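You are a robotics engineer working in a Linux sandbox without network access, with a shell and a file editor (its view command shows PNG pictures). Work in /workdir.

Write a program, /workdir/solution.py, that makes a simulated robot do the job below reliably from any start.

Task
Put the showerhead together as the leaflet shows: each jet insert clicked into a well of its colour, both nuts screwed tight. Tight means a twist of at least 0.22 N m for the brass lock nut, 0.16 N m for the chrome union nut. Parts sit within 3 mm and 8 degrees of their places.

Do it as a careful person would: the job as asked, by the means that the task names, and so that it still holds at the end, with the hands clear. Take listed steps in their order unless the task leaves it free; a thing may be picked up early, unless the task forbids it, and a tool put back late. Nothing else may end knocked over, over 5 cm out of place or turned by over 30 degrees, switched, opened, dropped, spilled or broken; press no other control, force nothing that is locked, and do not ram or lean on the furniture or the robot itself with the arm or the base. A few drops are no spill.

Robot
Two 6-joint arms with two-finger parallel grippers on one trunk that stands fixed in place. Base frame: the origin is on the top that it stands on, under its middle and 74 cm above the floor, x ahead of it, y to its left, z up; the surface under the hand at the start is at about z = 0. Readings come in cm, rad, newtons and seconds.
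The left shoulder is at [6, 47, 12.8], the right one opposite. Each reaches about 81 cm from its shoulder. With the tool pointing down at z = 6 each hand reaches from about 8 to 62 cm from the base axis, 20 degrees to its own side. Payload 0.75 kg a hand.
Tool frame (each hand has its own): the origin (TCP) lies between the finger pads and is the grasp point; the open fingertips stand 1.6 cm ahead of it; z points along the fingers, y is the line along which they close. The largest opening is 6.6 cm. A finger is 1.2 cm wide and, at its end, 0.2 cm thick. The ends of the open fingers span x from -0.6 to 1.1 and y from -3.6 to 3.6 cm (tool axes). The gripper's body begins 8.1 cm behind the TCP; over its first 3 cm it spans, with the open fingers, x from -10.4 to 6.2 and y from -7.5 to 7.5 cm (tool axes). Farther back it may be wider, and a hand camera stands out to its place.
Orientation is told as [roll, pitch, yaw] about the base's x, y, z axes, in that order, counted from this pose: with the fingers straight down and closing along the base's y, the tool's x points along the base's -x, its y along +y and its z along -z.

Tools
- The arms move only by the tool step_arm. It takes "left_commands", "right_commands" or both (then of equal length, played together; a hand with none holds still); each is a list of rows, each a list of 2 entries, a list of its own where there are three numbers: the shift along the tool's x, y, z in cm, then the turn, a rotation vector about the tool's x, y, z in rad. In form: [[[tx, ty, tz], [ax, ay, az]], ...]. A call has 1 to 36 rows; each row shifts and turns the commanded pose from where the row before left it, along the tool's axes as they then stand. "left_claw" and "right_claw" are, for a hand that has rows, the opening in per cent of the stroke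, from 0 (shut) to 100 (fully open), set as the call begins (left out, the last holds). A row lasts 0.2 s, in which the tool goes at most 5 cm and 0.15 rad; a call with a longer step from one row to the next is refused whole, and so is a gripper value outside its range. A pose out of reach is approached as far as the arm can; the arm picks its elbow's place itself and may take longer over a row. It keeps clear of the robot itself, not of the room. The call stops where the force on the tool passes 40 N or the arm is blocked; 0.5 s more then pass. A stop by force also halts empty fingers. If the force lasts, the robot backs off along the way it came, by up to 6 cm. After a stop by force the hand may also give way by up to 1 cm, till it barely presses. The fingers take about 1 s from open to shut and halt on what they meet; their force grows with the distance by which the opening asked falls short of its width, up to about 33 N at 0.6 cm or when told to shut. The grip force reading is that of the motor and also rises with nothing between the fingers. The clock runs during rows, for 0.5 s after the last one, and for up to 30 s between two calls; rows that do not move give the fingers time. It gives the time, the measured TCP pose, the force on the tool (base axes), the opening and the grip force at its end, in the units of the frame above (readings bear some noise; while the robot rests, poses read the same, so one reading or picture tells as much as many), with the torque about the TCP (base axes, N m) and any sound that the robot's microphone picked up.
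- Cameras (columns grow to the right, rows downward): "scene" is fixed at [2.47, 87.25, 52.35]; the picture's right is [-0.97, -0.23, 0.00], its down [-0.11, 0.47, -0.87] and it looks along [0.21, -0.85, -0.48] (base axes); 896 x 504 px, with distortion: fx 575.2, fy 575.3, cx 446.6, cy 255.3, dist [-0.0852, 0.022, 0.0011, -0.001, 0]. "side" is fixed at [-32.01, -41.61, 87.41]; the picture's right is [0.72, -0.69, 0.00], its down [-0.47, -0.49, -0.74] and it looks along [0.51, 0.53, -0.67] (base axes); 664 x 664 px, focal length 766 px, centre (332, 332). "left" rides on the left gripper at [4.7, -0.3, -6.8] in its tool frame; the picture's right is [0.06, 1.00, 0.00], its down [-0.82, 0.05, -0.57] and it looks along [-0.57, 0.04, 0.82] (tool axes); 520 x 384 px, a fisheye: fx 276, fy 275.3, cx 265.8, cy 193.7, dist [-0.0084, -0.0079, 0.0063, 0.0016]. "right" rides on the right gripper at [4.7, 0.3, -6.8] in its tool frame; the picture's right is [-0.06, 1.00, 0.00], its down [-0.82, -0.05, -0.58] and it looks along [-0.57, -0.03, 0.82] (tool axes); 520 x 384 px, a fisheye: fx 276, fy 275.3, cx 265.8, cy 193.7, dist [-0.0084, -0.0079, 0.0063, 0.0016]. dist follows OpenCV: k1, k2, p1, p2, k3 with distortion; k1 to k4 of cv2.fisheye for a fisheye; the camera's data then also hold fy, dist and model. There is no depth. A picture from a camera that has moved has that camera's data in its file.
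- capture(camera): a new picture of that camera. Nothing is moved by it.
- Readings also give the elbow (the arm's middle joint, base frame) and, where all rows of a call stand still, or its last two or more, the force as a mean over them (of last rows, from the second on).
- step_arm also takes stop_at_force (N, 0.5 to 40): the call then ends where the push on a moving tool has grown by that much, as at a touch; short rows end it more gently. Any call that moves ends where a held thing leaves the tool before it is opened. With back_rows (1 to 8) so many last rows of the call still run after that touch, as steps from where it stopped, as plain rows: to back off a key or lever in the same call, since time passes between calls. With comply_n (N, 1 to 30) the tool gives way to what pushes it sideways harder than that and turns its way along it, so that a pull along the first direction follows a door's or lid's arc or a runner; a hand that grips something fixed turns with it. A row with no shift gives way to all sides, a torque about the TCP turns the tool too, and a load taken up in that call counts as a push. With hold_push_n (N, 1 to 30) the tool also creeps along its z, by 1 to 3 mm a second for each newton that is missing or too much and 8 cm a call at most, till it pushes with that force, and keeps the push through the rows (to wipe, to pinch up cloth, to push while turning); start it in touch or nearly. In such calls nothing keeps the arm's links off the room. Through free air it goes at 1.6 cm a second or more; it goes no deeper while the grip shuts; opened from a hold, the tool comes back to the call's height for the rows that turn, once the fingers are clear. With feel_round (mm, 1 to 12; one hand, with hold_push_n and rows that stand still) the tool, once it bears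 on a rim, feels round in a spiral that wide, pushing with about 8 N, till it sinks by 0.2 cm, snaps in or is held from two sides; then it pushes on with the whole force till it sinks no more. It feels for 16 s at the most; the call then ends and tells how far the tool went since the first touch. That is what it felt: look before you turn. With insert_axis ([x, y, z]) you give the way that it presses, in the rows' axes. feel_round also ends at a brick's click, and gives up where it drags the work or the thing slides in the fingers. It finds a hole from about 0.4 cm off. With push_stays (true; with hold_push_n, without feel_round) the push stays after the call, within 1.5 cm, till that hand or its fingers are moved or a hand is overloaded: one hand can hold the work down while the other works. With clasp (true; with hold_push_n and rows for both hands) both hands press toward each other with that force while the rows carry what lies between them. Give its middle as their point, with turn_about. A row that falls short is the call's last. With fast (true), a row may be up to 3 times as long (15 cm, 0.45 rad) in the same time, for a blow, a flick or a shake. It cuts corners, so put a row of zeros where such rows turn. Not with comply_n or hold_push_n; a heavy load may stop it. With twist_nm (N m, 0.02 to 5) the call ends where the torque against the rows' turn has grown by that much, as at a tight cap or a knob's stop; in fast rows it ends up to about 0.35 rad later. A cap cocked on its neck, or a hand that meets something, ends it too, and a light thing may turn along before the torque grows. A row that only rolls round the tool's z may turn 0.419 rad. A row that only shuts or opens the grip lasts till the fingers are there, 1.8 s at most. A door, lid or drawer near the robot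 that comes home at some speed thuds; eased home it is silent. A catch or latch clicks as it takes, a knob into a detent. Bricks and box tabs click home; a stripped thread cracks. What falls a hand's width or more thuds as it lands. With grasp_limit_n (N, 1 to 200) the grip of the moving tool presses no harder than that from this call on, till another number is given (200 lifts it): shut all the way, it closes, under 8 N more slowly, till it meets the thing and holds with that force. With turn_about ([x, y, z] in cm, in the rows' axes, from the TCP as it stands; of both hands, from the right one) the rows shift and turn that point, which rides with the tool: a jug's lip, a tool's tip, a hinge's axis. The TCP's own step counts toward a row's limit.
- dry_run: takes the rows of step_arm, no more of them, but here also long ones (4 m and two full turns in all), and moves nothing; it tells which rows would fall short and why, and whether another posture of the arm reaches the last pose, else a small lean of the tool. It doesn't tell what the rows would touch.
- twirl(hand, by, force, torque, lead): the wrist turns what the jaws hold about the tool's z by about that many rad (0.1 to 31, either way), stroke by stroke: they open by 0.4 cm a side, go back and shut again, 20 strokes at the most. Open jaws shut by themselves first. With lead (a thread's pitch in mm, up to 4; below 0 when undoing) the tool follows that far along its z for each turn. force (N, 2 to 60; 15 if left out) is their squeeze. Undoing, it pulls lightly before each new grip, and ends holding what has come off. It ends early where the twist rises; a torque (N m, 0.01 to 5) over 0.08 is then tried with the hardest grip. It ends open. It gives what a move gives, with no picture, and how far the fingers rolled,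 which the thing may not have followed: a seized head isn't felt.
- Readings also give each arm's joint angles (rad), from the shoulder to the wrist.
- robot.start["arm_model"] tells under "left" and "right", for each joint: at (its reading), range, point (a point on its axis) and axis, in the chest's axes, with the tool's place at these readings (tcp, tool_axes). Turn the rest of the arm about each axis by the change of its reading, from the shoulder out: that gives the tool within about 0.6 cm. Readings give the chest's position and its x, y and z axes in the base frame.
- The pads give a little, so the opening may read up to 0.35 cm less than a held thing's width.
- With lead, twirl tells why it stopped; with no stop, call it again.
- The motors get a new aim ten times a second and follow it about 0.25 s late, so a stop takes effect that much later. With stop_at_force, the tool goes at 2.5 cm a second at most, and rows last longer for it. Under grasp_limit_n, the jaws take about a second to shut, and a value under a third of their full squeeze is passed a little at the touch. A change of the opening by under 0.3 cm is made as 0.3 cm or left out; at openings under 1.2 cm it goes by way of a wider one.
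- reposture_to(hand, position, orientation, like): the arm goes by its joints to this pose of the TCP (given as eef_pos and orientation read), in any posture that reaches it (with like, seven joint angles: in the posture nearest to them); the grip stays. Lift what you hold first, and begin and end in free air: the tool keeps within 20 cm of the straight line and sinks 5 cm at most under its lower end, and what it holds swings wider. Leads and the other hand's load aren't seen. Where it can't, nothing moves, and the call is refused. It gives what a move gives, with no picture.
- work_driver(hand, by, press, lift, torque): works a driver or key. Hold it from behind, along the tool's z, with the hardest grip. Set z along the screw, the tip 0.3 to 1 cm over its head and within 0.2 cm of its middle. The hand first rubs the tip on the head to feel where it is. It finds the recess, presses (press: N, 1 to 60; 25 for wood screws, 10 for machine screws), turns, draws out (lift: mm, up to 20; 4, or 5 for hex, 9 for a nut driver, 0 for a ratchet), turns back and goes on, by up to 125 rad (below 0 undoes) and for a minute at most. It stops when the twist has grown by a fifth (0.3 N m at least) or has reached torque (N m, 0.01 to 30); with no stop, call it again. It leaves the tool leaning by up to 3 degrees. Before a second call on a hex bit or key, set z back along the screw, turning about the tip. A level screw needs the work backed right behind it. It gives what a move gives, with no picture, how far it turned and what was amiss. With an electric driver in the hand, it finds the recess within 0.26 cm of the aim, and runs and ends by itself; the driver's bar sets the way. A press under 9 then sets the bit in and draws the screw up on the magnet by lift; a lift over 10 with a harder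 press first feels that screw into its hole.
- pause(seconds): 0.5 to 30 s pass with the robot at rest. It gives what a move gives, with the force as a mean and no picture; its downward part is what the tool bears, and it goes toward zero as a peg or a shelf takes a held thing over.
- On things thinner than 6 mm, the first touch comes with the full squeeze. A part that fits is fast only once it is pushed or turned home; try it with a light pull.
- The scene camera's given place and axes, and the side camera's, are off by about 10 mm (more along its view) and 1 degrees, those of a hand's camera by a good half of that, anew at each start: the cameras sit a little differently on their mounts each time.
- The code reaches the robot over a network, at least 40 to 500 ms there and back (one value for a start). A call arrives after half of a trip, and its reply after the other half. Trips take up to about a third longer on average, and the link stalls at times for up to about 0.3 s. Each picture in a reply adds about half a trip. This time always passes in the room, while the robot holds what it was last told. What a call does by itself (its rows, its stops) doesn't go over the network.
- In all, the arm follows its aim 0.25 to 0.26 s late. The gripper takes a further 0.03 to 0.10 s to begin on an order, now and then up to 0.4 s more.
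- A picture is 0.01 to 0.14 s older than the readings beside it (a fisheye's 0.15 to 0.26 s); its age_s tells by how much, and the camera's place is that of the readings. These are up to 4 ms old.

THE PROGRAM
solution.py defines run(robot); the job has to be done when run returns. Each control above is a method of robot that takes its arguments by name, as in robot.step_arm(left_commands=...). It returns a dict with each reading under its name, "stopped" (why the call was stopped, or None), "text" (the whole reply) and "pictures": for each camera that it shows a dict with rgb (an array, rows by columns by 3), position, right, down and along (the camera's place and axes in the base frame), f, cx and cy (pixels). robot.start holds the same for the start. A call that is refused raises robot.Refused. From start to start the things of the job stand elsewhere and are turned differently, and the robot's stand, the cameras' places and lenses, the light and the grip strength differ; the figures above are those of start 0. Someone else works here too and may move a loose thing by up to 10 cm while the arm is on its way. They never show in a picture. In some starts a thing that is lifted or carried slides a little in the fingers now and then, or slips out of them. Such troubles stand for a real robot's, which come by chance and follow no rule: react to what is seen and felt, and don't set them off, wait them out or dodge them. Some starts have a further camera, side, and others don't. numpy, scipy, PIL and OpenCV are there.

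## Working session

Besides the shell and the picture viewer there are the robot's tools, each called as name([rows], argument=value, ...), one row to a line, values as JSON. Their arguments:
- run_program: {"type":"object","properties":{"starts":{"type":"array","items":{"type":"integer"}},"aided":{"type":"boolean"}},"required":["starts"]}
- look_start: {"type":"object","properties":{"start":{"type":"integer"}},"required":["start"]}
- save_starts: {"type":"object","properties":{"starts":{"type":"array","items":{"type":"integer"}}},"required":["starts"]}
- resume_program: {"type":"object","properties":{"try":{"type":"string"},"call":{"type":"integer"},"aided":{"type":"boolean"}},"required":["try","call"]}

Start 0 reads:
time_s: 0.0
left_eef_pos: [32.96, 46.37, 34.84]
left_orientation: [0.002, 0.012, 0.0]
left_contact_force: [-0.5, -0.2, 0.3]
left_torque: [0.05, 0.0, 0.02]
left_gripper_width: 6.59
left_finger_force: 0.1
left_joint angles: [0.024, -0.213, 0.0, 1.393, -0.002, 1.976, 0.024]
left_elbow: [5.51, 46.99, 43.41]
right_eef_pos: [39.53, -47.06, 20.31]
right_orientation: [-0.004, 0.016, -0.002]
right_contact_force: [0.0, 0.9, -0.2]
right_torque: [-0.02, -0.02, 0.03]
right_gripper_width: 6.59
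right_finger_force: 0.0
right_joint angles: [0.0, -0.066, 0.0, 1.731, -0.003, 1.492, 0.002]
right_elbow: [10.0, -47.03, 43.08]
chest position: [-0.01, -0.0, 12.8]
chest axes: [[1.0, 0.0, 0.0], [0.0, 1.0, 0.0], [0.0, 0.0, 1.0]]
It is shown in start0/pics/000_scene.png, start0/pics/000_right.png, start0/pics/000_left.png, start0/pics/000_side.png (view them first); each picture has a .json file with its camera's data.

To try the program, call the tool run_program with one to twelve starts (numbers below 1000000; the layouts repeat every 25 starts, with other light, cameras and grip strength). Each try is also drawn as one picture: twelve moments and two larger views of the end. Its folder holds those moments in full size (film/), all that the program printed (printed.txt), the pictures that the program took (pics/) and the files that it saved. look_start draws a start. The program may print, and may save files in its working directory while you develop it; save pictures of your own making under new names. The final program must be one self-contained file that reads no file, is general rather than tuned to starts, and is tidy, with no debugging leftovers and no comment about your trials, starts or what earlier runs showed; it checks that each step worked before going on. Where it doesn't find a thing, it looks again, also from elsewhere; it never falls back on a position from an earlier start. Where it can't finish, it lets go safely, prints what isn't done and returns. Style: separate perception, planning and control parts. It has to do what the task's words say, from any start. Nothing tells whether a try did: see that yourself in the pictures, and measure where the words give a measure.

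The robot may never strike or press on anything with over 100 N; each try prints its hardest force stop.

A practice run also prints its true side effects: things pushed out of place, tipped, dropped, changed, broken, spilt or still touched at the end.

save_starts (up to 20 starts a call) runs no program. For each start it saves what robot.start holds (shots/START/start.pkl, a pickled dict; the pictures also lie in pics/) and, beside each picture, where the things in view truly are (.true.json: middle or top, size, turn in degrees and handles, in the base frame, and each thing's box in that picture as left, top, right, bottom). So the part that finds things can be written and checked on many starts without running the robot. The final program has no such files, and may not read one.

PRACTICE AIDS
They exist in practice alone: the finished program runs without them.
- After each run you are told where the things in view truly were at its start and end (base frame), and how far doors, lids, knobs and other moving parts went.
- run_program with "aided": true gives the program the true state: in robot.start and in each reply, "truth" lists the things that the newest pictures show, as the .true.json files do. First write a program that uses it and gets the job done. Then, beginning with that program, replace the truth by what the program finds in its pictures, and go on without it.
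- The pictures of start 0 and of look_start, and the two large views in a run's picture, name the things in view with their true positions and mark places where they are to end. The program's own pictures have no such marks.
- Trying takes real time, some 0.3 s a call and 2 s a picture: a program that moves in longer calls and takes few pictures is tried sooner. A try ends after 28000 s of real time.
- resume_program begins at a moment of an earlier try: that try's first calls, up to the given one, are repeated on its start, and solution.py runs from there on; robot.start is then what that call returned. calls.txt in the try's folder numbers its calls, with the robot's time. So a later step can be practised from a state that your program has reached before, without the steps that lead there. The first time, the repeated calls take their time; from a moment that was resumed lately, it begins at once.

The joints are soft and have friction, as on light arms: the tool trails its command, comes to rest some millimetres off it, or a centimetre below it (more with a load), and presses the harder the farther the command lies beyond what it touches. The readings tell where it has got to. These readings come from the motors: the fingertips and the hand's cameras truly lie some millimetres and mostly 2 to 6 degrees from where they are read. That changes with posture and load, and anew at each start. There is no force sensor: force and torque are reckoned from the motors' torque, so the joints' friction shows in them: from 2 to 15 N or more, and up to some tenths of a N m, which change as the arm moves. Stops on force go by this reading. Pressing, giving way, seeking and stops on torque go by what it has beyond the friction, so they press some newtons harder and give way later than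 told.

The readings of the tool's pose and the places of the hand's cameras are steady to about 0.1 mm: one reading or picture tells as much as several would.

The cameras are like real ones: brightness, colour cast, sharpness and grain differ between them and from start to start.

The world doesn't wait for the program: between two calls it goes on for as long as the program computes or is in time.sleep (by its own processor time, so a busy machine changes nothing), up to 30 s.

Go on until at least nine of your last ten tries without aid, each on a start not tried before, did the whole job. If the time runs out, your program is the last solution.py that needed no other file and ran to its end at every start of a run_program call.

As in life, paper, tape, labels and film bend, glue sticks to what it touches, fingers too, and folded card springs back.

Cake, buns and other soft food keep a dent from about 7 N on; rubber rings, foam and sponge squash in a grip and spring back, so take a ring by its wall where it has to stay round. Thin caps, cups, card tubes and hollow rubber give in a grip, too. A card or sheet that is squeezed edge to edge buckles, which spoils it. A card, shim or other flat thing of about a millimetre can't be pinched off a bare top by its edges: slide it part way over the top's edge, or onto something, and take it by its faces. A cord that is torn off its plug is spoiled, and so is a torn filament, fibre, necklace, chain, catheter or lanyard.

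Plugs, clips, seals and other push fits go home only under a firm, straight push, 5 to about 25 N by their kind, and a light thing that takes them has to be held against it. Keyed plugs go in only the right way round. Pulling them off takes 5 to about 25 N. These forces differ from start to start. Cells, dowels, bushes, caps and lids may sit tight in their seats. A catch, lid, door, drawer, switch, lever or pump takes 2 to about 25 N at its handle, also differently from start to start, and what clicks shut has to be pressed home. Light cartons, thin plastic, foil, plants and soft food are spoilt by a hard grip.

```bash
cd /workdir; ls -laR . | head -50; cat start0/pics/*.json; nproc; free -g; python3 -V; pip list 2>/dev/null
```

```text
.:
total 16
drwxr-xr-x  4 agent agent 4096 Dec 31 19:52 .
drwxr-xr-x 22 root  root  4096 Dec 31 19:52 ..
drwxr-xr-x  2 agent agent 4096 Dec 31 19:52 pics
drwxr-xr-x  3 agent agent 4096 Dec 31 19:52 start0

./pics:
total 8
drwxr-xr-x 2 agent agent 4096 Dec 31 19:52 .
drwxr-xr-x 4 agent agent 4096 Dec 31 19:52 ..

./start0:
total 12
drwxr-xr-x 3 agent agent 4096 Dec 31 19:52 .
drwxr-xr-x 4 agent agent 4096 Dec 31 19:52 ..
drwxr-xr-x 2 agent agent 4096 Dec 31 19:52 pics

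./start0/pics:
total 1980
drwxr-xr-x 2 agent agent   4096 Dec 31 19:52 .
drwxr-xr-x 3 agent agent   4096 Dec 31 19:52 ..
-rw-r--r-- 1 agent agent    271 Jan  1  1970 000_left.json
-rw-r--r-- 1 agent agent 324114 Jan  1  1970 000_left.png
-rw-r--r-- 1 agent agent    273 Jan  1  1970 000_right.json
-rw-r--r-- 1 agent agent 280971 Jan  1  1970 000_right.png
-rw-r--r-- 1 agent agent    270 Jan  1  1970 000_scene.json
-rw-r--r-- 1 agent agent 714432 Jan  1  1970 000_scene.png
-rw-r--r-- 1 agent agent    196 Jan  1  1970 000_side.json
-rw-r--r-- 1 agent agent 672740 Jan  1  1970 000_side.png
{"position": [28.32, 45.99, 41.75], "right": [-0.0598, 0.9982, 0.002], "down": [0.8246, 0.0483, 0.5635], "along": [0.5624, 0.0354, -0.8261], "f": 276.0, "cx": 265.8, "cy": 193.7, "fy": 275.3, "dist": [-0.0084, -0.0079, 0.0063, 0.0016], "model": "fisheye", "age_s": 0.177}{"position": [34.89, -46.76, 27.2], "right": [0.062, 0.9981, -0.0055], "down": [0.8263, -0.0483, 0.5612], "along": [0.5598, -0.0394, -0.8277], "f": 276.0, "cx": 265.8, "cy": 193.7, "fy": 275.3, "dist": [-0.0084, -0.0079, 0.0063, 0.0016], "model": "fisheye", "age_s": 0.246}{"position": [2.47, 87.25, 52.35], "right": [-0.972, -0.235, 0.0], "down": [-0.1139, 0.4711, -0.8747], "along": [0.2056, -0.8502, -0.4847], "f": 575.2, "cx": 446.6, "cy": 255.3, "fy": 575.3, "dist": [-0.0852, 0.022, 0.0011, -0.001, 0], "model": "radial", "age_s": 0.079}{"position": [-32.01, -41.61, 87.41], "right": [0.722, -0.6919, 0.0], "down": [-0.4652, -0.4855, -0.7402], "along": [0.5121, 0.5345, -0.6724], "f": 766.1, "cx": 332.0, "cy": 332.0, "age_s": 0.083}2
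               total        used        free      shared  buff/cache   available
Mem:               3           0           3           0           0           3
Swap:              0           0           0
Python 3.13.15
```

View /workdir/start0/pics/000_scene.png

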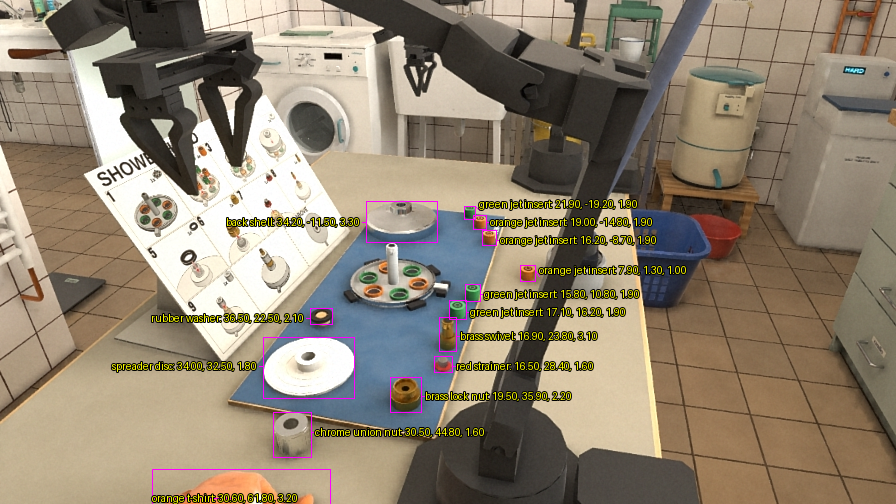

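View /workdir/start0/pics/000_right.png

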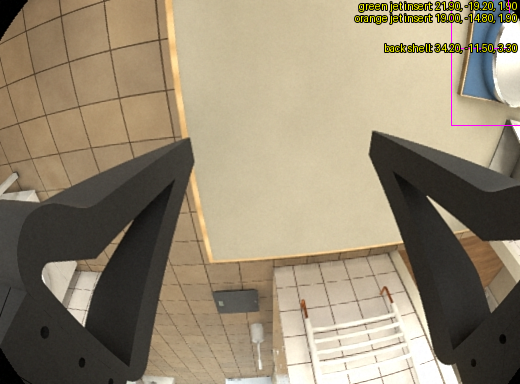

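View /workdir/start0/pics/000_left.png

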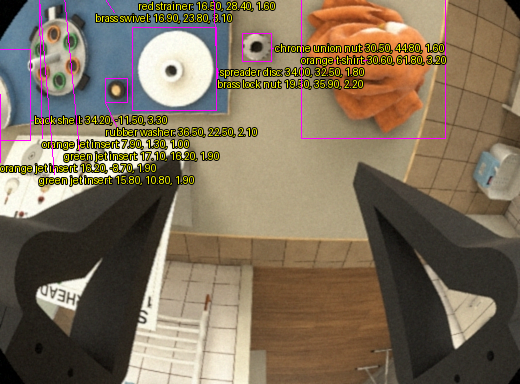

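View /workdir/start0/pics/000_side.png

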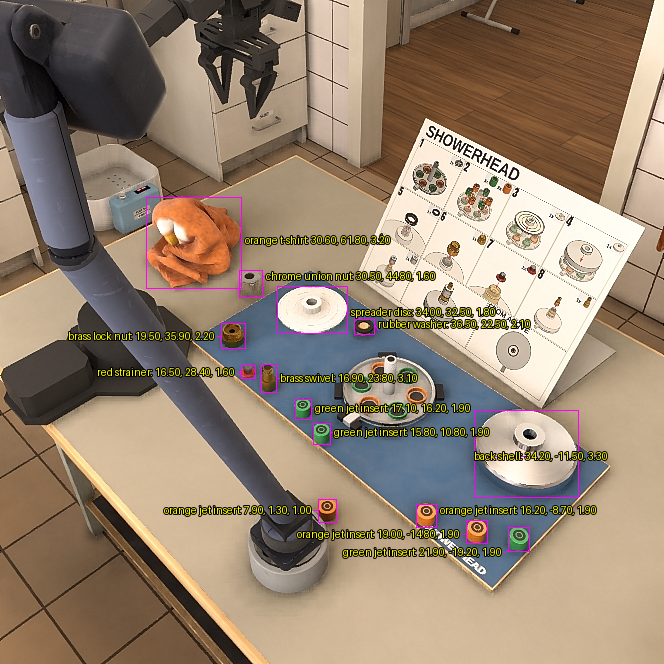

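save_starts(starts=[0,1,2,3,4,5,6,7,8,9,10,11])

```text
shots/0: start.pkl, pics/000_scene.true.json, pics/000_right.true.json, pics/000_left.true.json, pics/000_side.true.json
shots/1: start.pkl, pics/000_scene.true.json, pics/000_right.true.json, pics/000_left.true.json, pics/000_side.true.json
shots/2: start.pkl, pics/000_scene.true.json, pics/000_right.true.json, pics/000_left.true.json, pics/000_side.true.json
shots/3: start.pkl, pics/000_scene.true.json, pics/000_right.true.json, pics/000_left.true.json, pics/000_side.true.json
shots/4: start.pkl, pics/000_scene.true.json, pics/000_right.true.json, pics/000_left.true.json, pics/000_side.true.json
shots/5: start.pkl, pics/000_scene.true.json, pics/000_right.true.json, pics/000_left.true.json, pics/000_side.true.json
shots/6: start.pkl, pics/000_scene.true.json, pics/000_right.true.json, pics/000_left.true.json, pics/000_side.true.json
shots/7: start.pkl, pics/000_scene.true.json, pics/000_right.true.json, pics/000_left.true.json, pics/000_side.true.json
shots/8: start.pkl, pics/000_scene.true.json, pics/000_right.true.json, pics/000_left.true.json, pics/000_side.true.json
shots/9: start.pkl, pics/000_scene.true.json, pics/000_right.true.json, pics/000_left.true.json, pics/000_side.true.json
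shots/10: start.pkl, pics/000_scene.true.json, pics/000_right.true.json, pics/000_left.true.json, pics/000_side.true.json
shots/11: start.pkl, pics/000_scene.true.json, pics/000_right.true.json, pics/000_left.true.json, pics/000_side.true.json
```

```bash
cd /workdir; ls -R shots | head -40; python3 -c "
import numpy, scipy, cv2, PIL; print(numpy.__version__, scipy.__version__, cv2.__version__, PIL.__version__)"; python3 -c "import torch" ; python3 -c "import sklearn"; python3 -c "import matplotlib"; which gcc g++ cc
```

```text
shots:
0
1
10
11
2
3
4
5
6
7
8
9

shots/0:
pics
start.pkl

shots/0/pics:
000_left.json
000_left.png
000_left.true.json
000_right.json
000_right.png
000_right.true.json
000_scene.json
000_scene.png
000_scene.true.json
000_side.json
000_side.png
000_side.true.json

shots/1:
pics
start.pkl

shots/1/pics:
000_left.json
000_left.png
000_left.true.json
2.3.5 1.16.1 4.12.0 12.3.0Traceback (most recent call last):
  File "<string>", line 1, in <module>
    import torch
ModuleNotFoundError: No module named 'torch'
Traceback (most recent call last):
  File "<string>", line 1, in <module>
    import sklearn
ModuleNotFoundError: No module named 'sklearn'
Traceback (most recent call last):
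  File "<string>", line 1, in <module>
    import matplotlib
ModuleNotFoundError: No module named 'matplotlib'
which: no gcc in (/usr/local/sbin:/usr/local/bin:/usr/sbin:/usr/bin:/sbin:/bin)
which: no g++ in (/usr/local/sbin:/usr/local/bin:/usr/sbin:/usr/bin:/sbin:/bin)
which: no cc in (/usr/local/sbin:/usr/local/bin:/usr/sbin:/usr/bin:/sbin:/bin)
```

save_starts(starts=[12,13,14,15,16,17,18,19,20,21,22,23,24])

```text
shots/12: start.pkl, pics/000_scene.true.json, pics/000_right.true.json, pics/000_left.true.json, pics/000_side.true.json
shots/13: start.pkl, pics/000_scene.true.json, pics/000_right.true.json, pics/000_left.true.json, pics/000_side.true.json
shots/14: start.pkl, pics/000_scene.true.json, pics/000_right.true.json, pics/000_left.true.json, pics/000_side.true.json
shots/15: start.pkl, pics/000_scene.true.json, pics/000_right.true.json, pics/000_left.true.json, pics/000_side.true.json
shots/16: start.pkl, pics/000_scene.true.json, pics/000_right.true.json, pics/000_left.true.json, pics/000_side.true.json
shots/17: start.pkl, pics/000_scene.true.json, pics/000_right.true.json, pics/000_left.true.json, pics/000_side.true.json
shots/18: start.pkl, pics/000_scene.true.json, pics/000_right.true.json, pics/000_left.true.json, pics/000_side.true.json
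shots/19: start.pkl, pics/000_scene.true.json, pics/000_right.true.json, pics/000_left.true.json, pics/000_side.true.json
shots/20: start.pkl, pics/000_scene.true.json, pics/000_right.true.json, pics/000_left.true.json, pics/000_side.true.json
shots/21: start.pkl, pics/000_scene.true.json, pics/000_right.true.json, pics/000_left.true.json, pics/000_side.true.json
shots/22: start.pkl, pics/000_scene.true.json, pics/000_right.true.json, pics/000_left.true.json, pics/000_side.true.json
shots/23: start.pkl, pics/000_scene.true.json, pics/000_right.true.json, pics/000_left.true.json, pics/000_side.true.json
shots/24: start.pkl, pics/000_scene.true.json, pics/000_right.true.json, pics/000_left.true.json, pics/000_side.true.json
```

```bash
cd /workdir; cat shots/0/pics/000_side.true.json; echo; python3 -c "
import pickle
d=pickle.load(open('shots/0/start.pkl','rb'))
for k,v in d.items():
    if k=='pictures':
        for c,p in v.items(): print(c,{a:(b if a!='rgb' else b.shape) for a,b in p.items()})
    else: print(k,v)
"
```

```text
{"time_s": 0.0, "things": [{"name": "spreader disc", "centre": [34.0, 32.5, 1.8], "size": [12.0, 12.0, 1.8], "yaw": -90.0, "tilt": 0, "foot_top_z": [0.9, 2.7], "box": [277, 286, 347, 333]}, {"name": "back shell", "centre": [34.2, -11.5, 3.3], "size": [14.0, 14.0, 4.7], "yaw": -90.0, "tilt": 0, "foot_top_z": [0.9, 5.6], "box": [474, 410, 578, 497]}, {"name": "rubber washer", "centre": [36.5, 22.5, 2.1], "size": [3.3, 3.3, 0.5], "yaw": -90.0, "tilt": 0, "foot_top_z": [1.8, 2.3], "box": [354, 319, 374, 334]}, {"name": "red strainer", "centre": [16.5, 28.4, 1.6], "size": [2.3, 2.3, 1.4], "yaw": 33.0, "tilt": 0, "foot_top_z": [0.9, 2.3], "box": [241, 365, 255, 378]}, {"name": "brass swivel", "centre": [16.9, 23.8, 3.1], "size": [2.4, 2.4, 4.4], "yaw":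 108.0, "tilt": 0, "foot_top_z": [0.9, 5.3], "box": [261, 364, 276, 392]}, {"name": "orange jet insert", "centre": [7.9, 1.3, 1.0], "size": [2.4, 2.4, 1.9], "yaw": 72.0, "tilt": 0, "foot_top_z": [0.0, 1.9], "box": [318, 499, 336, 522]}, {"name": "green jet insert", "centre": [17.1, 16.2, 1.9], "size": [2.4, 2.4, 1.9], "yaw": -18.0, "tilt": 0, "foot_top_z": [0.9, 2.8], "box": [295, 399, 311, 419]}, {"name": "orange jet insert", "centre": [16.2, -8.7, 1.9], "size": [2.4, 2.4, 1.9], "yaw": -176.0, "tilt": 0, "foot_top_z": [0.9, 2.8], "box": [416, 504, 436, 527]}, {"name": "green jet insert", "centre": [21.9, -19.2, 1.9], "size": [2.4, 2.4, 1.9], "yaw": -28.0, "tilt": 0, "foot_top_z": [0.9, 2.8], "box": [508, 527, 529, 551]}, {"name": "orange jet insert", "centre": [19.0, -14.8, 1.9], "size": [2.4, 2.4, 1.9], "yaw": -90.0, "tilt": 0, "foot_top_z": [0.9, 2.8], "box": [466, 520, 487, 543]}, {"name": "green jet insert", "centre": [15.8, 10.8, 1.9], "size": [2.4, 2.4, 1.9], "yaw": -116.0, "tilt": 0, "foot_top_z": [0.9, 2.8], "box": [313, 423, 330, 444]}, {"name": "brass lock nut", "centre": [19.5, 35.9, 2.2], "size": [3.8, 3.8, 2.6], "yaw": -145.0, "tilt": 0, "foot_top_z": [0.9, 3.5], "box": [221, 323, 245, 348]}, {"name": "chrome union nut", "centre": [30.5, 44.8, 1.6], "size": [3.8, 3.8, 3.2], "yaw": 92.0, "tilt": 0, "foot_top_z": [0.0, 3.2], "box": [239, 270, 262, 297]}, {"name": "orange t-shirt", "centre": [30.6, 61.8, 3.2], "corners": [[42.3, 66.5, 0.8], [35.0, 71.7, 0.2], [20.6, 54.7, 0.3], [25.5, 51.7, 0.4]], "top_z": 11.1, "own_corners": [[31.0, 53.9, 0.1], [30.2, 61.1, 0.1], [40.4, 66.7, 0.1], [22.9, 56.3, 0.1]], "lies_open": 0.2, "neck": [32.9, 70.2, 0.5], "box": [146, 197, 241, 288]}]}
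stopped None
text time_s: 0.0
left_eef_pos: [32.96, 46.37, 34.84]
left_orientation: [0.002, 0.012, 0.0]
left_contact_force: [-0.5, -0.2, 0.3]
left_torque: [0.05, 0.0, 0.02]
left_gripper_width: 6.59
left_finger_force: 0.1
left_joint angles: [0.024, -0.213, 0.0, 1.393, -0.002, 1.976, 0.024]
left_elbow: [5.51, 46.99, 43.41]
right_eef_pos: [39.53, -47.06, 20.31]
right_orientation: [-0.004, 0.016, -0.002]
right_contact_force: [0.0, 0.9, -0.2]
right_torque: [-0.02, -0.02, 0.03]
right_gripper_width: 6.59
right_finger_force: 0.0
right_joint angles: [0.0, -0.066, 0.0, 1.731, -0.003, 1.492, 0.002]
right_elbow: [10.0, -47.03, 43.08]
chest position: [-0.01, -0.0, 12.8]
chest axes: [[1.0, 0.0, 0.0], [0.0, 1.0, 0.0], [0.0, 0.0, 1.0]]
time_s 0.0
left_eef_pos [32.96, 46.37, 34.84]
left_orientation [0.002, 0.012, 0.0]
left_contact_force [-0.5, -0.2, 0.3]
left_torque [0.05, 0.0, 0.02]
left_gripper_width 6.59
left_finger_force 0.1
left_joint angles [0.024, -0.213, 0.0, 1.393, -0.002, 1.976, 0.024]
left_elbow [5.51, 46.99, 43.41]
right_eef_pos [39.53, -47.06, 20.31]
right_orientation [-0.004, 0.016, -0.002]
right_contact_force [0.0, 0.9, -0.2]
right_torque [-0.02, -0.02, 0.03]
right_gripper_width 6.59
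right_finger_force 0.0
right_joint angles [0.0, -0.066, 0.0, 1.731, -0.003, 1.492, 0.002]
right_elbow [10.0, -47.03, 43.08]
chest position [-0.01, -0.0, 12.8]
chest axes [[1.0, 0.0, 0.0], [0.0, 1.0, 0.0], [0.0, 0.0, 1.0]]
scene {'position': array([ 2.47, 87.25, 52.35]), 'right': array([-0.972, -0.235,  0.   ]), 'down': array([-0.1139,  0.4711, -0.8747]), 'along': array([ 0.2056, -0.8502, -0.4847]), 'f': 575.2, 'cx': 446.6, 'cy': 255.3, 'fy': 575.3, 'dist': array([-0.0852,  0.022 ,  0.0011, -0.001 ,  0.    ]), 'model': 'radial', 'age_s': 0.079, 'rgb': (504, 896, 3)}
right {'position': array([ 34.89, -46.76,  27.2 ]), 'right': array([ 0.062 ,  0.9981, -0.0055]), 'down': array([ 0.8263, -0.0483,  0.5612]), 'along': array([ 0.5598, -0.0394, -0.8277]), 'f': 276.0, 'cx': 265.8, 'cy': 193.7, 'fy': 275.3, 'dist': array([-0.0084, -0.0079,  0.0063,  0.0016]), 'model': 'fisheye', 'age_s': 0.246, 'rgb': (384, 520, 3)}
left {'position': array([28.32, 45.99, 41.75]), 'right': array([-0.0598,  0.9982,  0.002 ]), 'down': array([0.8246, 0.0483, 0.5635]), 'along': array([ 0.5624,  0.0354, -0.8261]), 'f': 276.0, 'cx': 265.8, 'cy': 193.7, 'fy': 275.3, 'dist': array([-0.0084, -0.0079,  0.0063,  0.0016]), 'model': 'fisheye', 'age_s': 0.177, 'rgb': (384, 520, 3)}
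side {'position': array([-32.01, -41.61,  87.41]), 'right': array([ 0.722 , -0.6919,  0.    ]), 'down': array([-0.4652, -0.4855, -0.7402]), 'along': array([ 0.5121,  0.5345, -0.6724]), 'f': 766.1, 'cx': 332.0, 'cy': 332.0, 'age_s': 0.083, 'rgb': (664, 664, 3)}
arm_model {'left': {'at': [0.02513, -0.21276, 0.0, 1.39277, -0.00227, 1.97501, 0.02356], 'range': [[-3.05433, 3.05433], [-1.81514, 1.22173], [0.0, 0.0], [0.03491, 3.10669], [-3.05433, 3.05433], [-1.8326, 2.19911], [-3.05433, 3.05433]], 'point': [[6.0, 47.0, -4.8], [6.0, 47.0, 0.0], [6.0, 47.0, 0.0], [5.49, 47.01, 30.58], [23.98, 46.55, 38.2], [33.22, 46.32, 42.01], [33.08, 46.34, 31.54]], 'axis': [[0.0, 0.0, -1.0], [0.0251, 0.9997, 0.0], [0.0, 0.0, 0.0], [0.0251, 0.9997, 0.0], [-0.9243, 0.0232, -0.3809], [0.0242, 0.9997, 0.0022], [0.0134, -0.0025, 0.9999]], 'slides': [False, False, False, False, False, False, False], 'tcp': [32.96, 46.37, 22.04], 'tool_axes': [[-0.9999, -0.0003, 0.0126], [-0.0002, 1.0, 0.0025], [-0.0126, 0.0025, -0.9999]]}, 'right': {'at': [0.00052, -0.06562, 0.0, 1.73137, -0.00314, 1.49208, 0.00175], 'range': [[-3.05433, 3.05433], [-1.81514, 1.22173], [0.0, 0.0], [0.03491, 3.10669], [-3.05433, 3.05433], [-1.8326, 2.19911], [-3.05433, 3.05433]], 'point': [[6.0, -47.0, -4.8], [6.0, -47.0, 0.0], [6.0, -47.0, 0.0], [9.98, -47.0, 30.33], [29.89, -46.99, 28.43], [39.84, -46.98, 27.49], [39.67, -47.02, 17.01]], 'axis': [[0.0, 0.0, 1.0], [-0.0005, 1.0, 0.0], [0.0, 0.0, 0.0], [-0.0005, 1.0, 0.0], [0.9955, 0.0005, -0.0948], [-0.0007, 1.0, -0.003], [-0.0162, -0.0031, -0.9999]], 'slides': [False, False, False, False, False, False, False], 'tcp': [39.52, -47.05, 7.51], 'tool_axes': [[-0.9999, 0.0019, 0.0154], [0.0018, 1.0, -0.0031], [-0.0154, -0.0031, -0.9999]]}}
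```

```bash
cd /workdir; mkdir -p v; python3 -c "
import cv2,glob,os,numpy as np
ims=[cv2.imread(f'shots/{i}/pics/000_scene.png') for i in range(25)]
print([i.shape for i in ims])
print([i for i in range(25) if os.path.exists(f'shots/{i}/pics/000_side.png')])
for k in range(0,24,6):
    rows=[np.hstack(ims[k+2*j:k+2*j+2]) for j in range(3)]
    cv2.imwrite(f'v/sc{k}.png',np.vstack(rows))
im=cv2.imread('shots/0/pics/000_side.png')
cv2.imwrite('v/leaf.png',cv2.resize(im[110:420,350:660],None,fx=4,fy=4,interpolation=cv2.INTER_CUBIC))
"
```

```text
[(504, 896, 3), (504, 896, 3), (504, 896, 3), (504, 896, 3), (504, 896, 3), (504, 896, 3), (504, 896, 3), (504, 896, 3), (504, 896, 3), (504, 896, 3), (504, 896, 3), (504, 896, 3), (504, 896, 3), (504, 896, 3), (504, 896, 3), (504, 896, 3), (504, 896, 3), (504, 896, 3), (504, 896, 3), (504, 896, 3), (504, 896, 3), (504, 896, 3), (504, 896, 3), (504, 896, 3), (504, 896, 3)]
[0, 1, 2, 3, 4, 5, 6, 7, 8, 9, 10, 11, 12, 13, 14, 15, 16, 17, 18, 19, 20, 21, 22, 23, 24]
```

View /workdir/v/leaf.png

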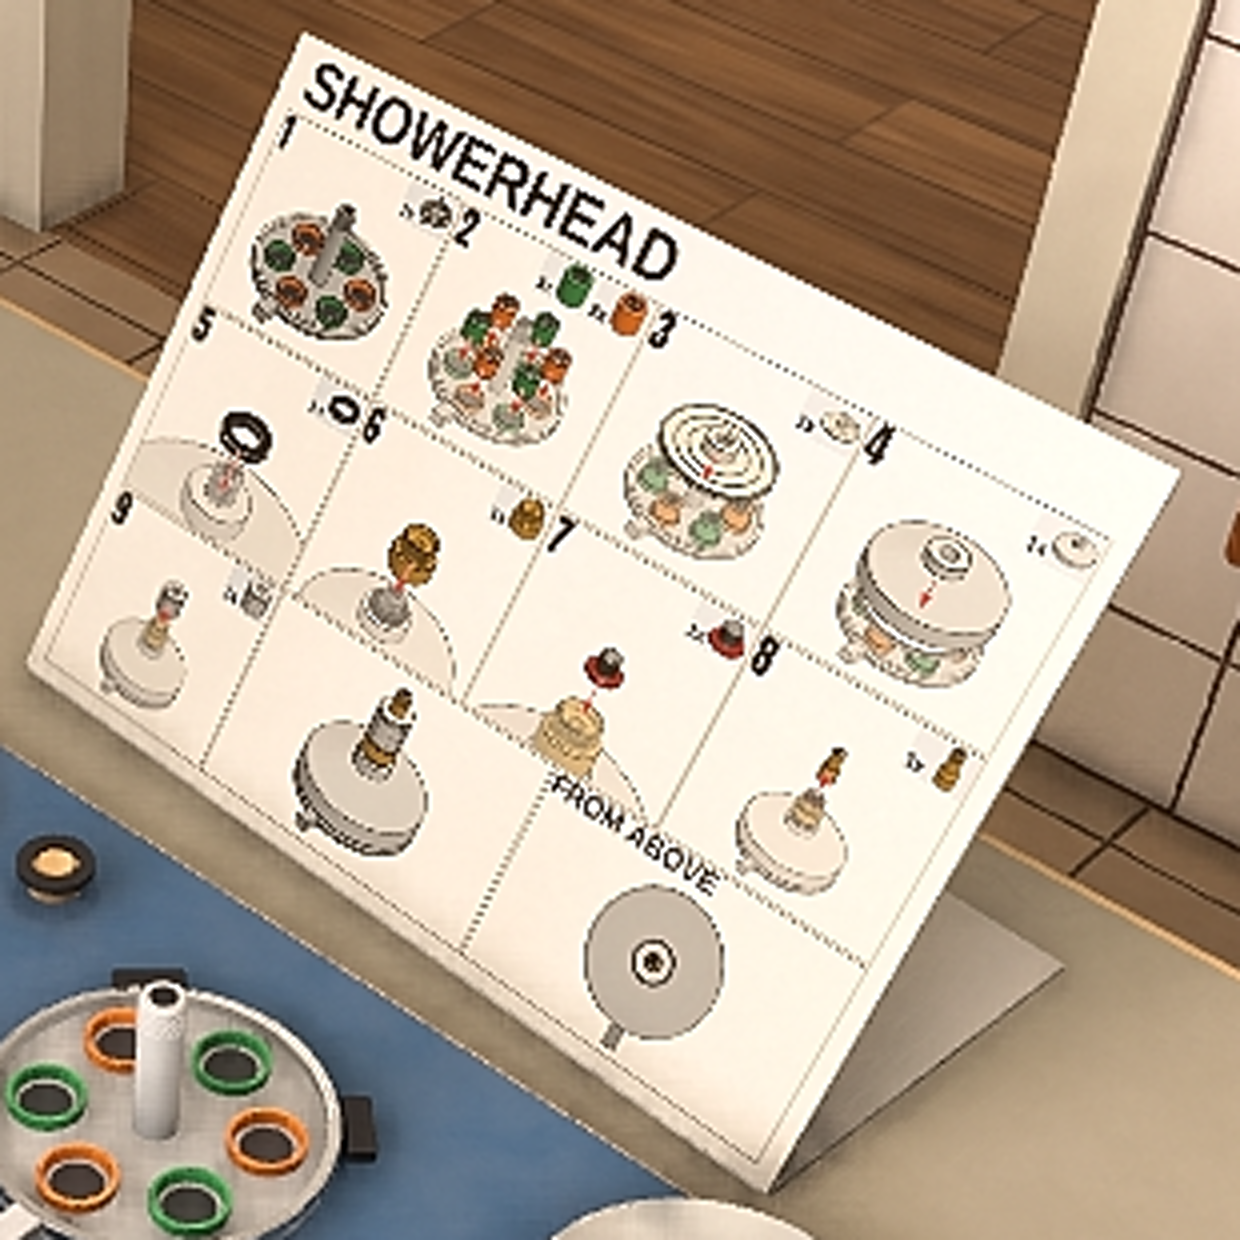

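View /workdir/v/sc0.png

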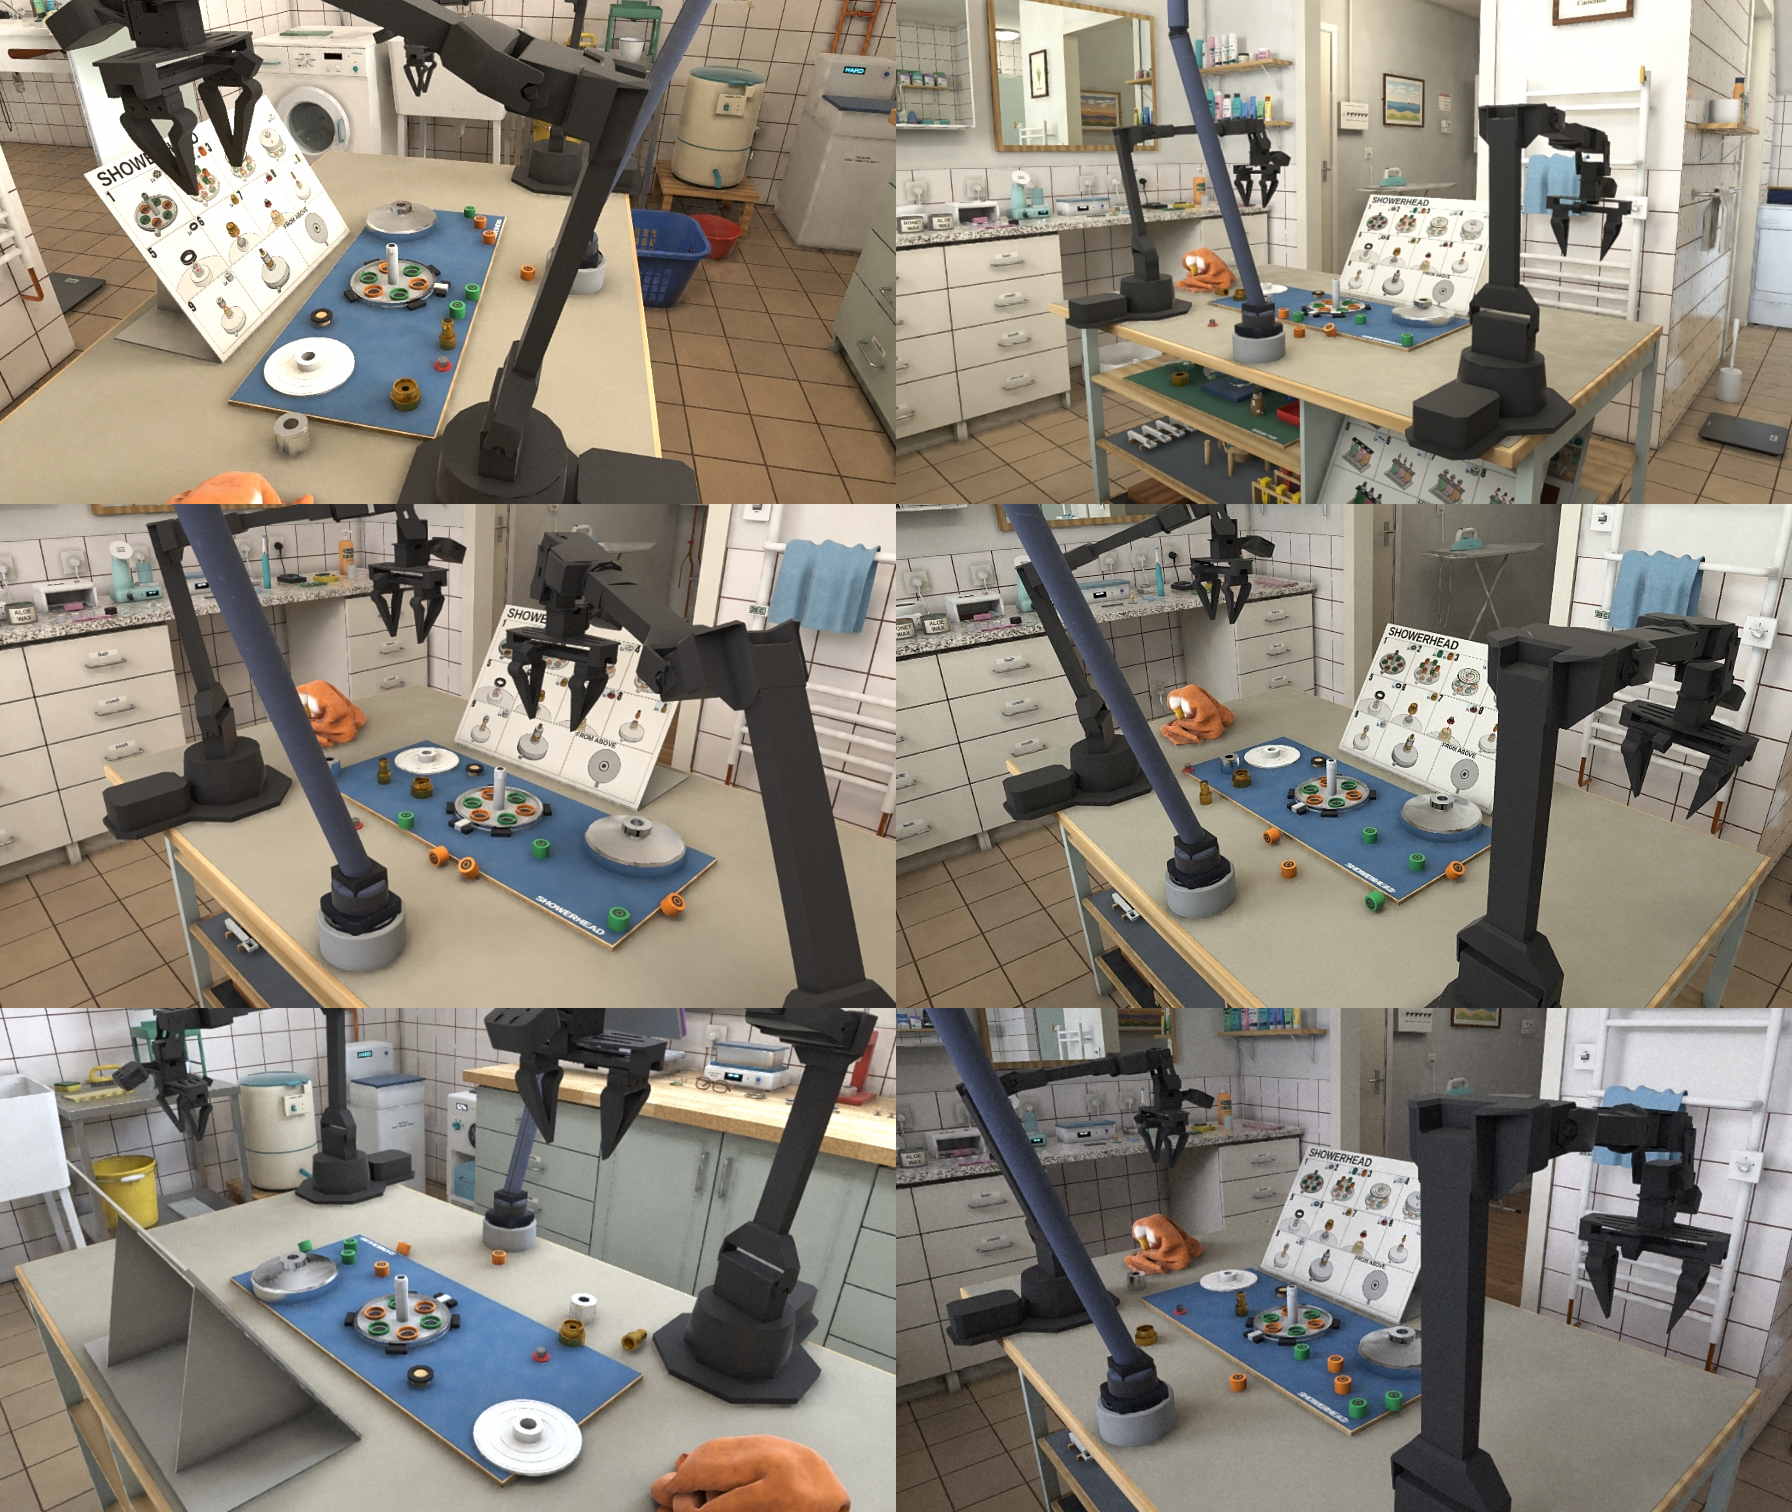

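```bash
cd /workdir; python3 -c "
import json,glob
for i in range(25):
    th={}
    for f in glob.glob(f'shots/{i}/pics/*.true.json'):
        for t in json.load(open(f))['things']:
            th[(t['name'],tuple(t.get('centre',[])))]=t
    print('--',i,len(th))
    s=''
    for k in sorted(th):
        t=th[k]
        n=''.join(w[0] for w in t['name'].split())
        s+=f\" {n}{t['centre'][0]:.0f},{t['centre'][1]:.0f},{t.get('foot_top_z',[0])[0]}\"+(f\" TILT{t['tilt']}\" if t.get('tilt',0)>2 else '')+';'
    print(s)
"
```

```text
-- 0 14
 bs34,-12,0.9; bln20,36,0.9; bs17,24,0.9; cun30,45,0.0; gji16,11,0.9; gji17,16,0.9; gji22,-19,0.9; oji8,1,0.0; oji16,-9,0.9; oji19,-15,0.9; ot31,62,0; rs16,28,0.9; rw36,22,1.8; sd34,32,0.9;
-- 1 16
 bs39,-12,0.9; bwb33,10,0.0; bln26,36,0.9; bs29,47,-0.9 TILT98; cun23,24,0.9; fp33,10,0.9; gji21,10,0.9; gji22,-19,0.9; gji28,-2,0.9; oji14,3,0.0; oji18,-2,-0.2 TILT30; oji21,14,0.9; ot36,62,0; rs8,24,0.0; rw42,22,1.8; sd39,40,0.9;
-- 2 16
 bs39,-12,0.9; bwb33,10,0.0; bln29,23,0.9; bs28,31,0.9; cun22,40,0.9; fp33,10,0.9; gji20,16,0.9; gji23,-19,0.9; gji29,-3,0.9; oji18,6,-0.5 TILT90; oji18,1,-0.1 TILT32; oji31,-22,-0.3 TILT29; rs15,23,0.0; rw42,22,1.8; sl61,16,0.0; sd39,32,0.9;
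-- 3 16
 bs41,-10,0.9; bwb33,10,0.0; bln25,26,0.9; bs16,26,0.0; cun26,33,0.9; fp33,10,0.9; gji17,-19,-0.2 TILT90; gji28,-17,0.9; gji28,-6,0.9; oji13,-4,0.0; oji17,6,-0.2 TILT90; oji31,-22,-0.2 TILT31; ot36,62,0; rs20,39,0.9; rw42,22,1.8; sd37,33,0.9;
-- 4 16
 bs39,-12,0.9; bwb33,10,0.0; bln20,30,0.9; bs13,36,-0.7 TILT98; cun13,26,0.0; fp33,10,0.9; gji25,-16,0.9; gji28,-12,0.9; gji31,-22,-0.2 TILT27; oji8,5,0.0; oji18,-9,-0.3 TILT28; oji27,-4,0.9; ot36,62,0; rs26,30,0.9; rw42,22,1.8; sd39,38,0.9;
-- 5 15
 bs39,-12,0.9; bln12,23,0.0; bs30,20,0.9; cun22,48,0.0; gji23,-19,0.9; gji28,-1,0.9; gji28,-21,0.9; oji16,-1,0.0; oji26,-13,0.9; oji29,-7,0.9; ot36,62,0; rs22,29,0.9; rw42,22,1.8; sl59,20,0.0; sd38,37,0.9;
-- 6 16
 bs39,-12,0.9; bwb33,10,0.0; bln4,21,0.0; bs35,47,-0.9 TILT98; cun22,38,0.9; fp33,10,0.9; gji21,15,0.9; gji25,-14,0.9; gji28,-1,0.9; oji11,8,0.0; oji20,-15,0.9; oji21,-8,0.9; ot36,62,0; rs30,33,0.9; rw42,22,1.8; sd39,32,0.9;
-- 7 16
 bs39,-12,0.9; bwb33,10,0.0; bln21,46,0.0; bs14,24,-0.9 TILT98; cun21,35,0.9; fp33,10,0.9; gji21,-19,0.9; gji22,11,0.9; gji26,-2,0.9; oji12,5,0.0; oji16,-7,0.0; oji17,-14,-0.5 TILT90; ot36,62,0; rs11,20,0.0; rw42,22,1.8; sd42,41,0.9;
-- 8 16
 bs39,-12,0.9; bwb33,10,0.0; bln26,30,0.9; bs21,40,0.9; cun30,35,0.9; fp33,10,0.9; gji20,-20,0.9; gji22,10,0.9; gji29,-17,0.9; oji14,-9,0.0; oji14,-3,0.0; oji28,-22,-0.2 TILT42; ot36,62,0; rs16,28,0.0; rw42,22,1.8; sd39,32,0.9;
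-- 9 16
 bs39,-12,0.9; bwb33,10,0.0; bln13,30,0.0; bs28,47,0.0; cun25,24,0.9; fp33,10,0.9; gji22,17,0.9; gji23,-22,-0.2 TILT27; gji29,-14,0.9; oji9,3,0.0; oji22,6,0.9; oji27,-1,0.9; ot36,62,0; rs20,39,0.9; rw42,22,1.8; sd39,34,0.9;
-- 10 14
 bs39,-12,0.9; bln8,29,0.0; bs28,50,0.0; cun10,21,0.0; gji25,-16,0.9; gji27,-0,0.9; gji29,-17,0.9; oji16,-8,0.0; oji16,4,0.0; oji21,11,0.9; ot36,62,0; rs16,20,0.0; rw42,22,1.8; sd37,38,0.9;
-- 11 16
 bs39,-12,0.9; bwb33,10,0.0; bln10,24,0.0; bs28,36,0.9; cun25,22,0.9; fp33,10,0.9; gji24,-14,0.9; gji29,-11,0.9; gji32,-1,0.9; oji13,6,0.0; oji14,-4,0.0; oji24,-20,0.9; ot36,62,0; rs24,42,-0.4 TILT44; rw42,22,1.8; sd43,39,0.9;
-- 12 16
 bs39,-12,0.9; bwb33,10,0.0; bln27,42,-0.2 TILT19; bs15,38,-0.7 TILT98; cun23,21,0.9; fp33,10,0.9; gji20,-19,0.9; gji28,-17,0.9; gji30,-1,0.9; oji11,5,0.0; oji12,-4,0.0; oji28,-8,0.9; ot36,62,0; rs18,27,-0.2 TILT29; rw42,22,1.8; sd40,41,-0.2 TILT9;
-- 13 16
 bs39,-12,0.9; bwb33,10,0.0; bln20,28,0.9; bs28,41,0.9; cun18,34,-0.2 TILT17; fp33,10,0.9; gji17,11,-0.2 TILT90; gji22,-19,0.9; gji22,15,0.9; oji12,-10,0.0; oji18,-6,-0.1 TILT31; oji30,-24,-0.5 TILT90; ot36,62,0; rs25,36,0.9; rw42,22,1.8; sd39,32,0.9;
-- 14 16
 bs39,-12,0.9; bwb33,10,0.0; bln24,42,-0.3 TILT17; bs27,32,0.9; cun13,32,0.0; fp33,10,0.9; gji27,-8,0.9; gji28,-14,0.9; gji28,-22,-0.3 TILT26; oji11,-8,0.0; oji14,-3,0.0; oji20,-20,0.9; ot36,62,0; rs15,22,0.0; rw42,22,1.8; sd42,39,0.9;
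-- 15 16
 bs39,-12,0.9; bwb33,10,0.0; bln13,22,0.0; bs25,45,0.0; cun30,25,0.9; fp33,10,0.9; gji23,-19,0.9; gji28,-20,0.9; gji29,-8,0.9; oji11,-3,0.0; oji14,3,0.0; oji23,-14,0.9; ot36,62,0; rs29,41,0.9; rw42,22,1.8; sd41,41,0.9;
-- 16 16
 bs39,-12,0.9; bwb33,10,0.0; bln9,22,0.0; bs17,33,0.0; cun10,34,0.0; fp33,10,0.9; gji22,14,0.9; gji23,-18,0.9; gji28,-10,0.9; oji14,7,0.0; oji22,-1,0.9; oji29,-20,0.9; ot36,62,0; rs29,27,0.9; rw42,22,1.8; sd41,36,0.9;
-- 17 16
 bs40,-7,0.9; bwb33,10,0.0; bln32,26,0.9; bs20,32,0.9; cun14,22,0.0; fp33,10,0.9; gji21,16,0.9; gji28,-2,0.9; gji34,-18,0.9; oji11,-2,0.0; oji14,5,0.0; oji26,-22,-0.2 TILT30; ot36,62,0; rs24,40,0.9; rw42,22,1.8; sd38,39,0.9;
-- 18 16
 bs39,-12,0.9; bwb33,10,0.0; bln20,28,0.9; bs13,35,-0.6 TILT98; cun9,24,0.0; fp33,10,0.9; gji17,-23,-0.1 TILT90; gji20,16,0.9; gji27,-20,0.9; oji10,6,0.0; oji13,-0,0.0; oji21,-15,0.9; rs20,20,0.9; rw42,22,1.8; sl61,3,0.0; sd40,41,-0.4 TILT8;
-- 19 16
 bs39,-12,0.9; bwb33,10,0.0; bln10,31,0.0; bs26,35,0.9; cun15,25,0.0; fp33,10,0.9; gji26,-20,0.9; gji29,-13,0.9; gji29,-6,0.9; oji20,-8,0.9; oji21,-19,0.9; oji24,0,0.9; rs29,20,0.9; rw42,22,1.8; sl60,14,0.0; sd40,34,0.9;
-- 20 16
 bs39,-12,0.9; bwb33,10,0.0; bln14,24,0.0; bs21,30,0.9; cun23,24,0.9; fp33,10,0.9; gji20,11,0.9; gji28,-20,0.9; gji28,-13,0.9; oji12,5,0.0; oji17,-1,-0.5 TILT90; oji21,-22,-0.1 TILT28; ot36,62,0; rs20,41,0.9; rw42,22,1.8; sd40,39,0.9;
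-- 21 16
 bs39,-12,0.9; bwb33,10,0.0; bln20,35,0.9; bs5,22,0.0; cun24,27,0.9; fp33,10,0.9; gji18,16,-0.3 TILT33; gji29,-14,0.9; gji29,-19,0.9; oji14,8,0.0; oji18,4,-0.5 TILT90; oji22,-21,0.9; ot36,62,0; rs24,20,0.9; rw42,22,1.8; sd38,37,0.9;
-- 22 16
 bs39,-12,0.9; bwb33,10,0.0; bln30,22,0.9; bs13,31,0.0; cun25,42,-0.1 TILT23; fp33,10,0.9; gji18,12,-0.2 TILT29; gji23,-16,0.9; gji23,-20,0.9; oji15,-8,0.0; oji20,-8,0.9; oji29,-16,0.9; ot36,62,0; rs12,24,0.0; rw42,22,1.8; sd41,37,0.9;
-- 23 16
 bs40,-9,0.9; bwb33,10,0.0; bln33,22,0.9; bs28,39,0.9; cun18,30,-0.3 TILT23; fp33,10,0.9; gji18,-17,-0.2 TILT31; gji27,-20,0.9; gji29,-8,0.9; oji20,8,0.9; oji22,-12,0.9; oji27,-13,0.9; ot36,62,0; rs11,21,0.0; rw42,22,1.8; sd40,35,0.9;
-- 24 16
 bs39,-12,0.9; bwb33,10,0.0; bln28,25,0.9; bs21,31,0.9; cun23,45,0.0; fp33,10,0.9; gji21,-20,0.9; gji27,-9,0.9; gji28,-2,0.9; oji8,-1,0.0; oji20,-2,0.9; oji29,-16,0.9; ot36,62,0; rs26,36,0.9; rw42,22,1.8; sd40,36,0.9;
```

```bash
cd /workdir; python3 -c "
import json,glob
for i in [1,2,13]:
    th={}
    for f in glob.glob(f'shots/{i}/pics/*.true.json'):
        for t in json.load(open(f))['things']:
            th[(t['name'],tuple(t.get('centre',[])))]=t
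    print('--',i,len(th))
    for k in sorted(th):
        t=dict(th[k]); t.pop('box'); 
        if 't-shirt' not in t['name']: print(t)
import pickle
for i in range(25):
    d=pickle.load(open(f'shots/{i}/start.pkl','rb'))
    print(i,d['left_eef_pos'],d['right_eef_pos'],d['arm_model']['left']['point'][0],d['arm_model']['right']['point'][0],d['chest position'],d['pictures']['scene']['position'],d['pictures']['side']['position'] if 'side' in d['pictures'] else None, d['pictures']['left']['f'],d['pictures']['left']['cx'])
"
```

```text
-- 1 16
{'name': 'back shell', 'centre': [39.2, -11.5, 3.3], 'size': [14.0, 14.0, 4.7], 'yaw': -90.0, 'tilt': 0, 'foot_top_z': [0.9, 5.6]}
{'name': 'blue work board', 'centre': [33.0, 10.0, 1.1], 'size': [62.0, 27.0, 2.2], 'yaw': -90.0, 'tilt': 0, 'foot_top_z': [0.0, 2.2]}
{'name': 'brass lock nut', 'centre': [26.3, 35.9, 2.2], 'size': [3.8, 3.8, 2.6], 'yaw': 174.0, 'tilt': 0, 'foot_top_z': [0.9, 3.5]}
{'name': 'brass swivel', 'centre': [28.8, 46.7, 1.1], 'size': [2.4, 2.4, 4.4], 'yaw': 8.0, 'tilt': 98, 'foot_top_z': [-0.9, 3.0]}
{'name': 'chrome union nut', 'centre': [23.4, 23.5, 2.5], 'size': [3.8, 3.8, 3.2], 'yaw': -178.0, 'tilt': 0, 'foot_top_z': [0.9, 4.1]}
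{'name': 'face plate', 'centre': [33.1, 10.0, 4.6], 'size': [14.0, 16.2, 7.4], 'yaw': -90.0, 'tilt': 0, 'foot_top_z': [0.9, 8.3]}
{'name': 'green jet insert', 'centre': [20.7, 9.6, 1.9], 'size': [2.4, 2.4, 1.9], 'yaw': 164.0, 'tilt': 0, 'foot_top_z': [0.9, 2.8]}Traceback (most recent call last):
  File "<string>", line 10, in <module>
    t=dict(th[k]); t.pop('box');
                   ~~~~~^^^^^^^
KeyError: 'box'
```

look_start(start=13)

```text
time_s: 0.0
left_eef_pos: [29.6, 33.68, 26.48]
left_orientation: [0.007, 0.012, -0.002]
left_contact_force: [0.5, -0.1, -0.1]
left_torque: [-0.03, 0.01, -0.02]
left_gripper_width: 6.59
left_finger_force: 0.1
left_joint angles: [0.515, -0.276, 0.0, 1.742, 0.0, 1.691, 0.511]
left_elbow: [3.91, 48.19, 43.3]
right_eef_pos: [39.57, -47.0, 20.35]
right_orientation: [-0.003, 0.014, 0.005]
right_contact_force: [-0.7, -0.2, 0.2]
right_torque: [-0.02, 0.02, 0.0]
right_gripper_width: 6.59
right_finger_force: 0.1
right_joint angles: [0.002, -0.066, 0.0, 1.73, -0.003, 1.491, -0.003]
right_elbow: [9.99, -47.01, 43.09]
chest position: [-0.01, -0.02, 12.8]
chest axes: [[1.0, 0.0, 0.0], [0.0, 1.0, 0.0], [0.0, 0.0, 1.0]]
pictures: runs/003_start13/pics/000_scene.png, runs/003_start13/pics/000_right.png, runs/003_start13/pics/000_left.png, runs/003_start13/pics/000_side.png
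```

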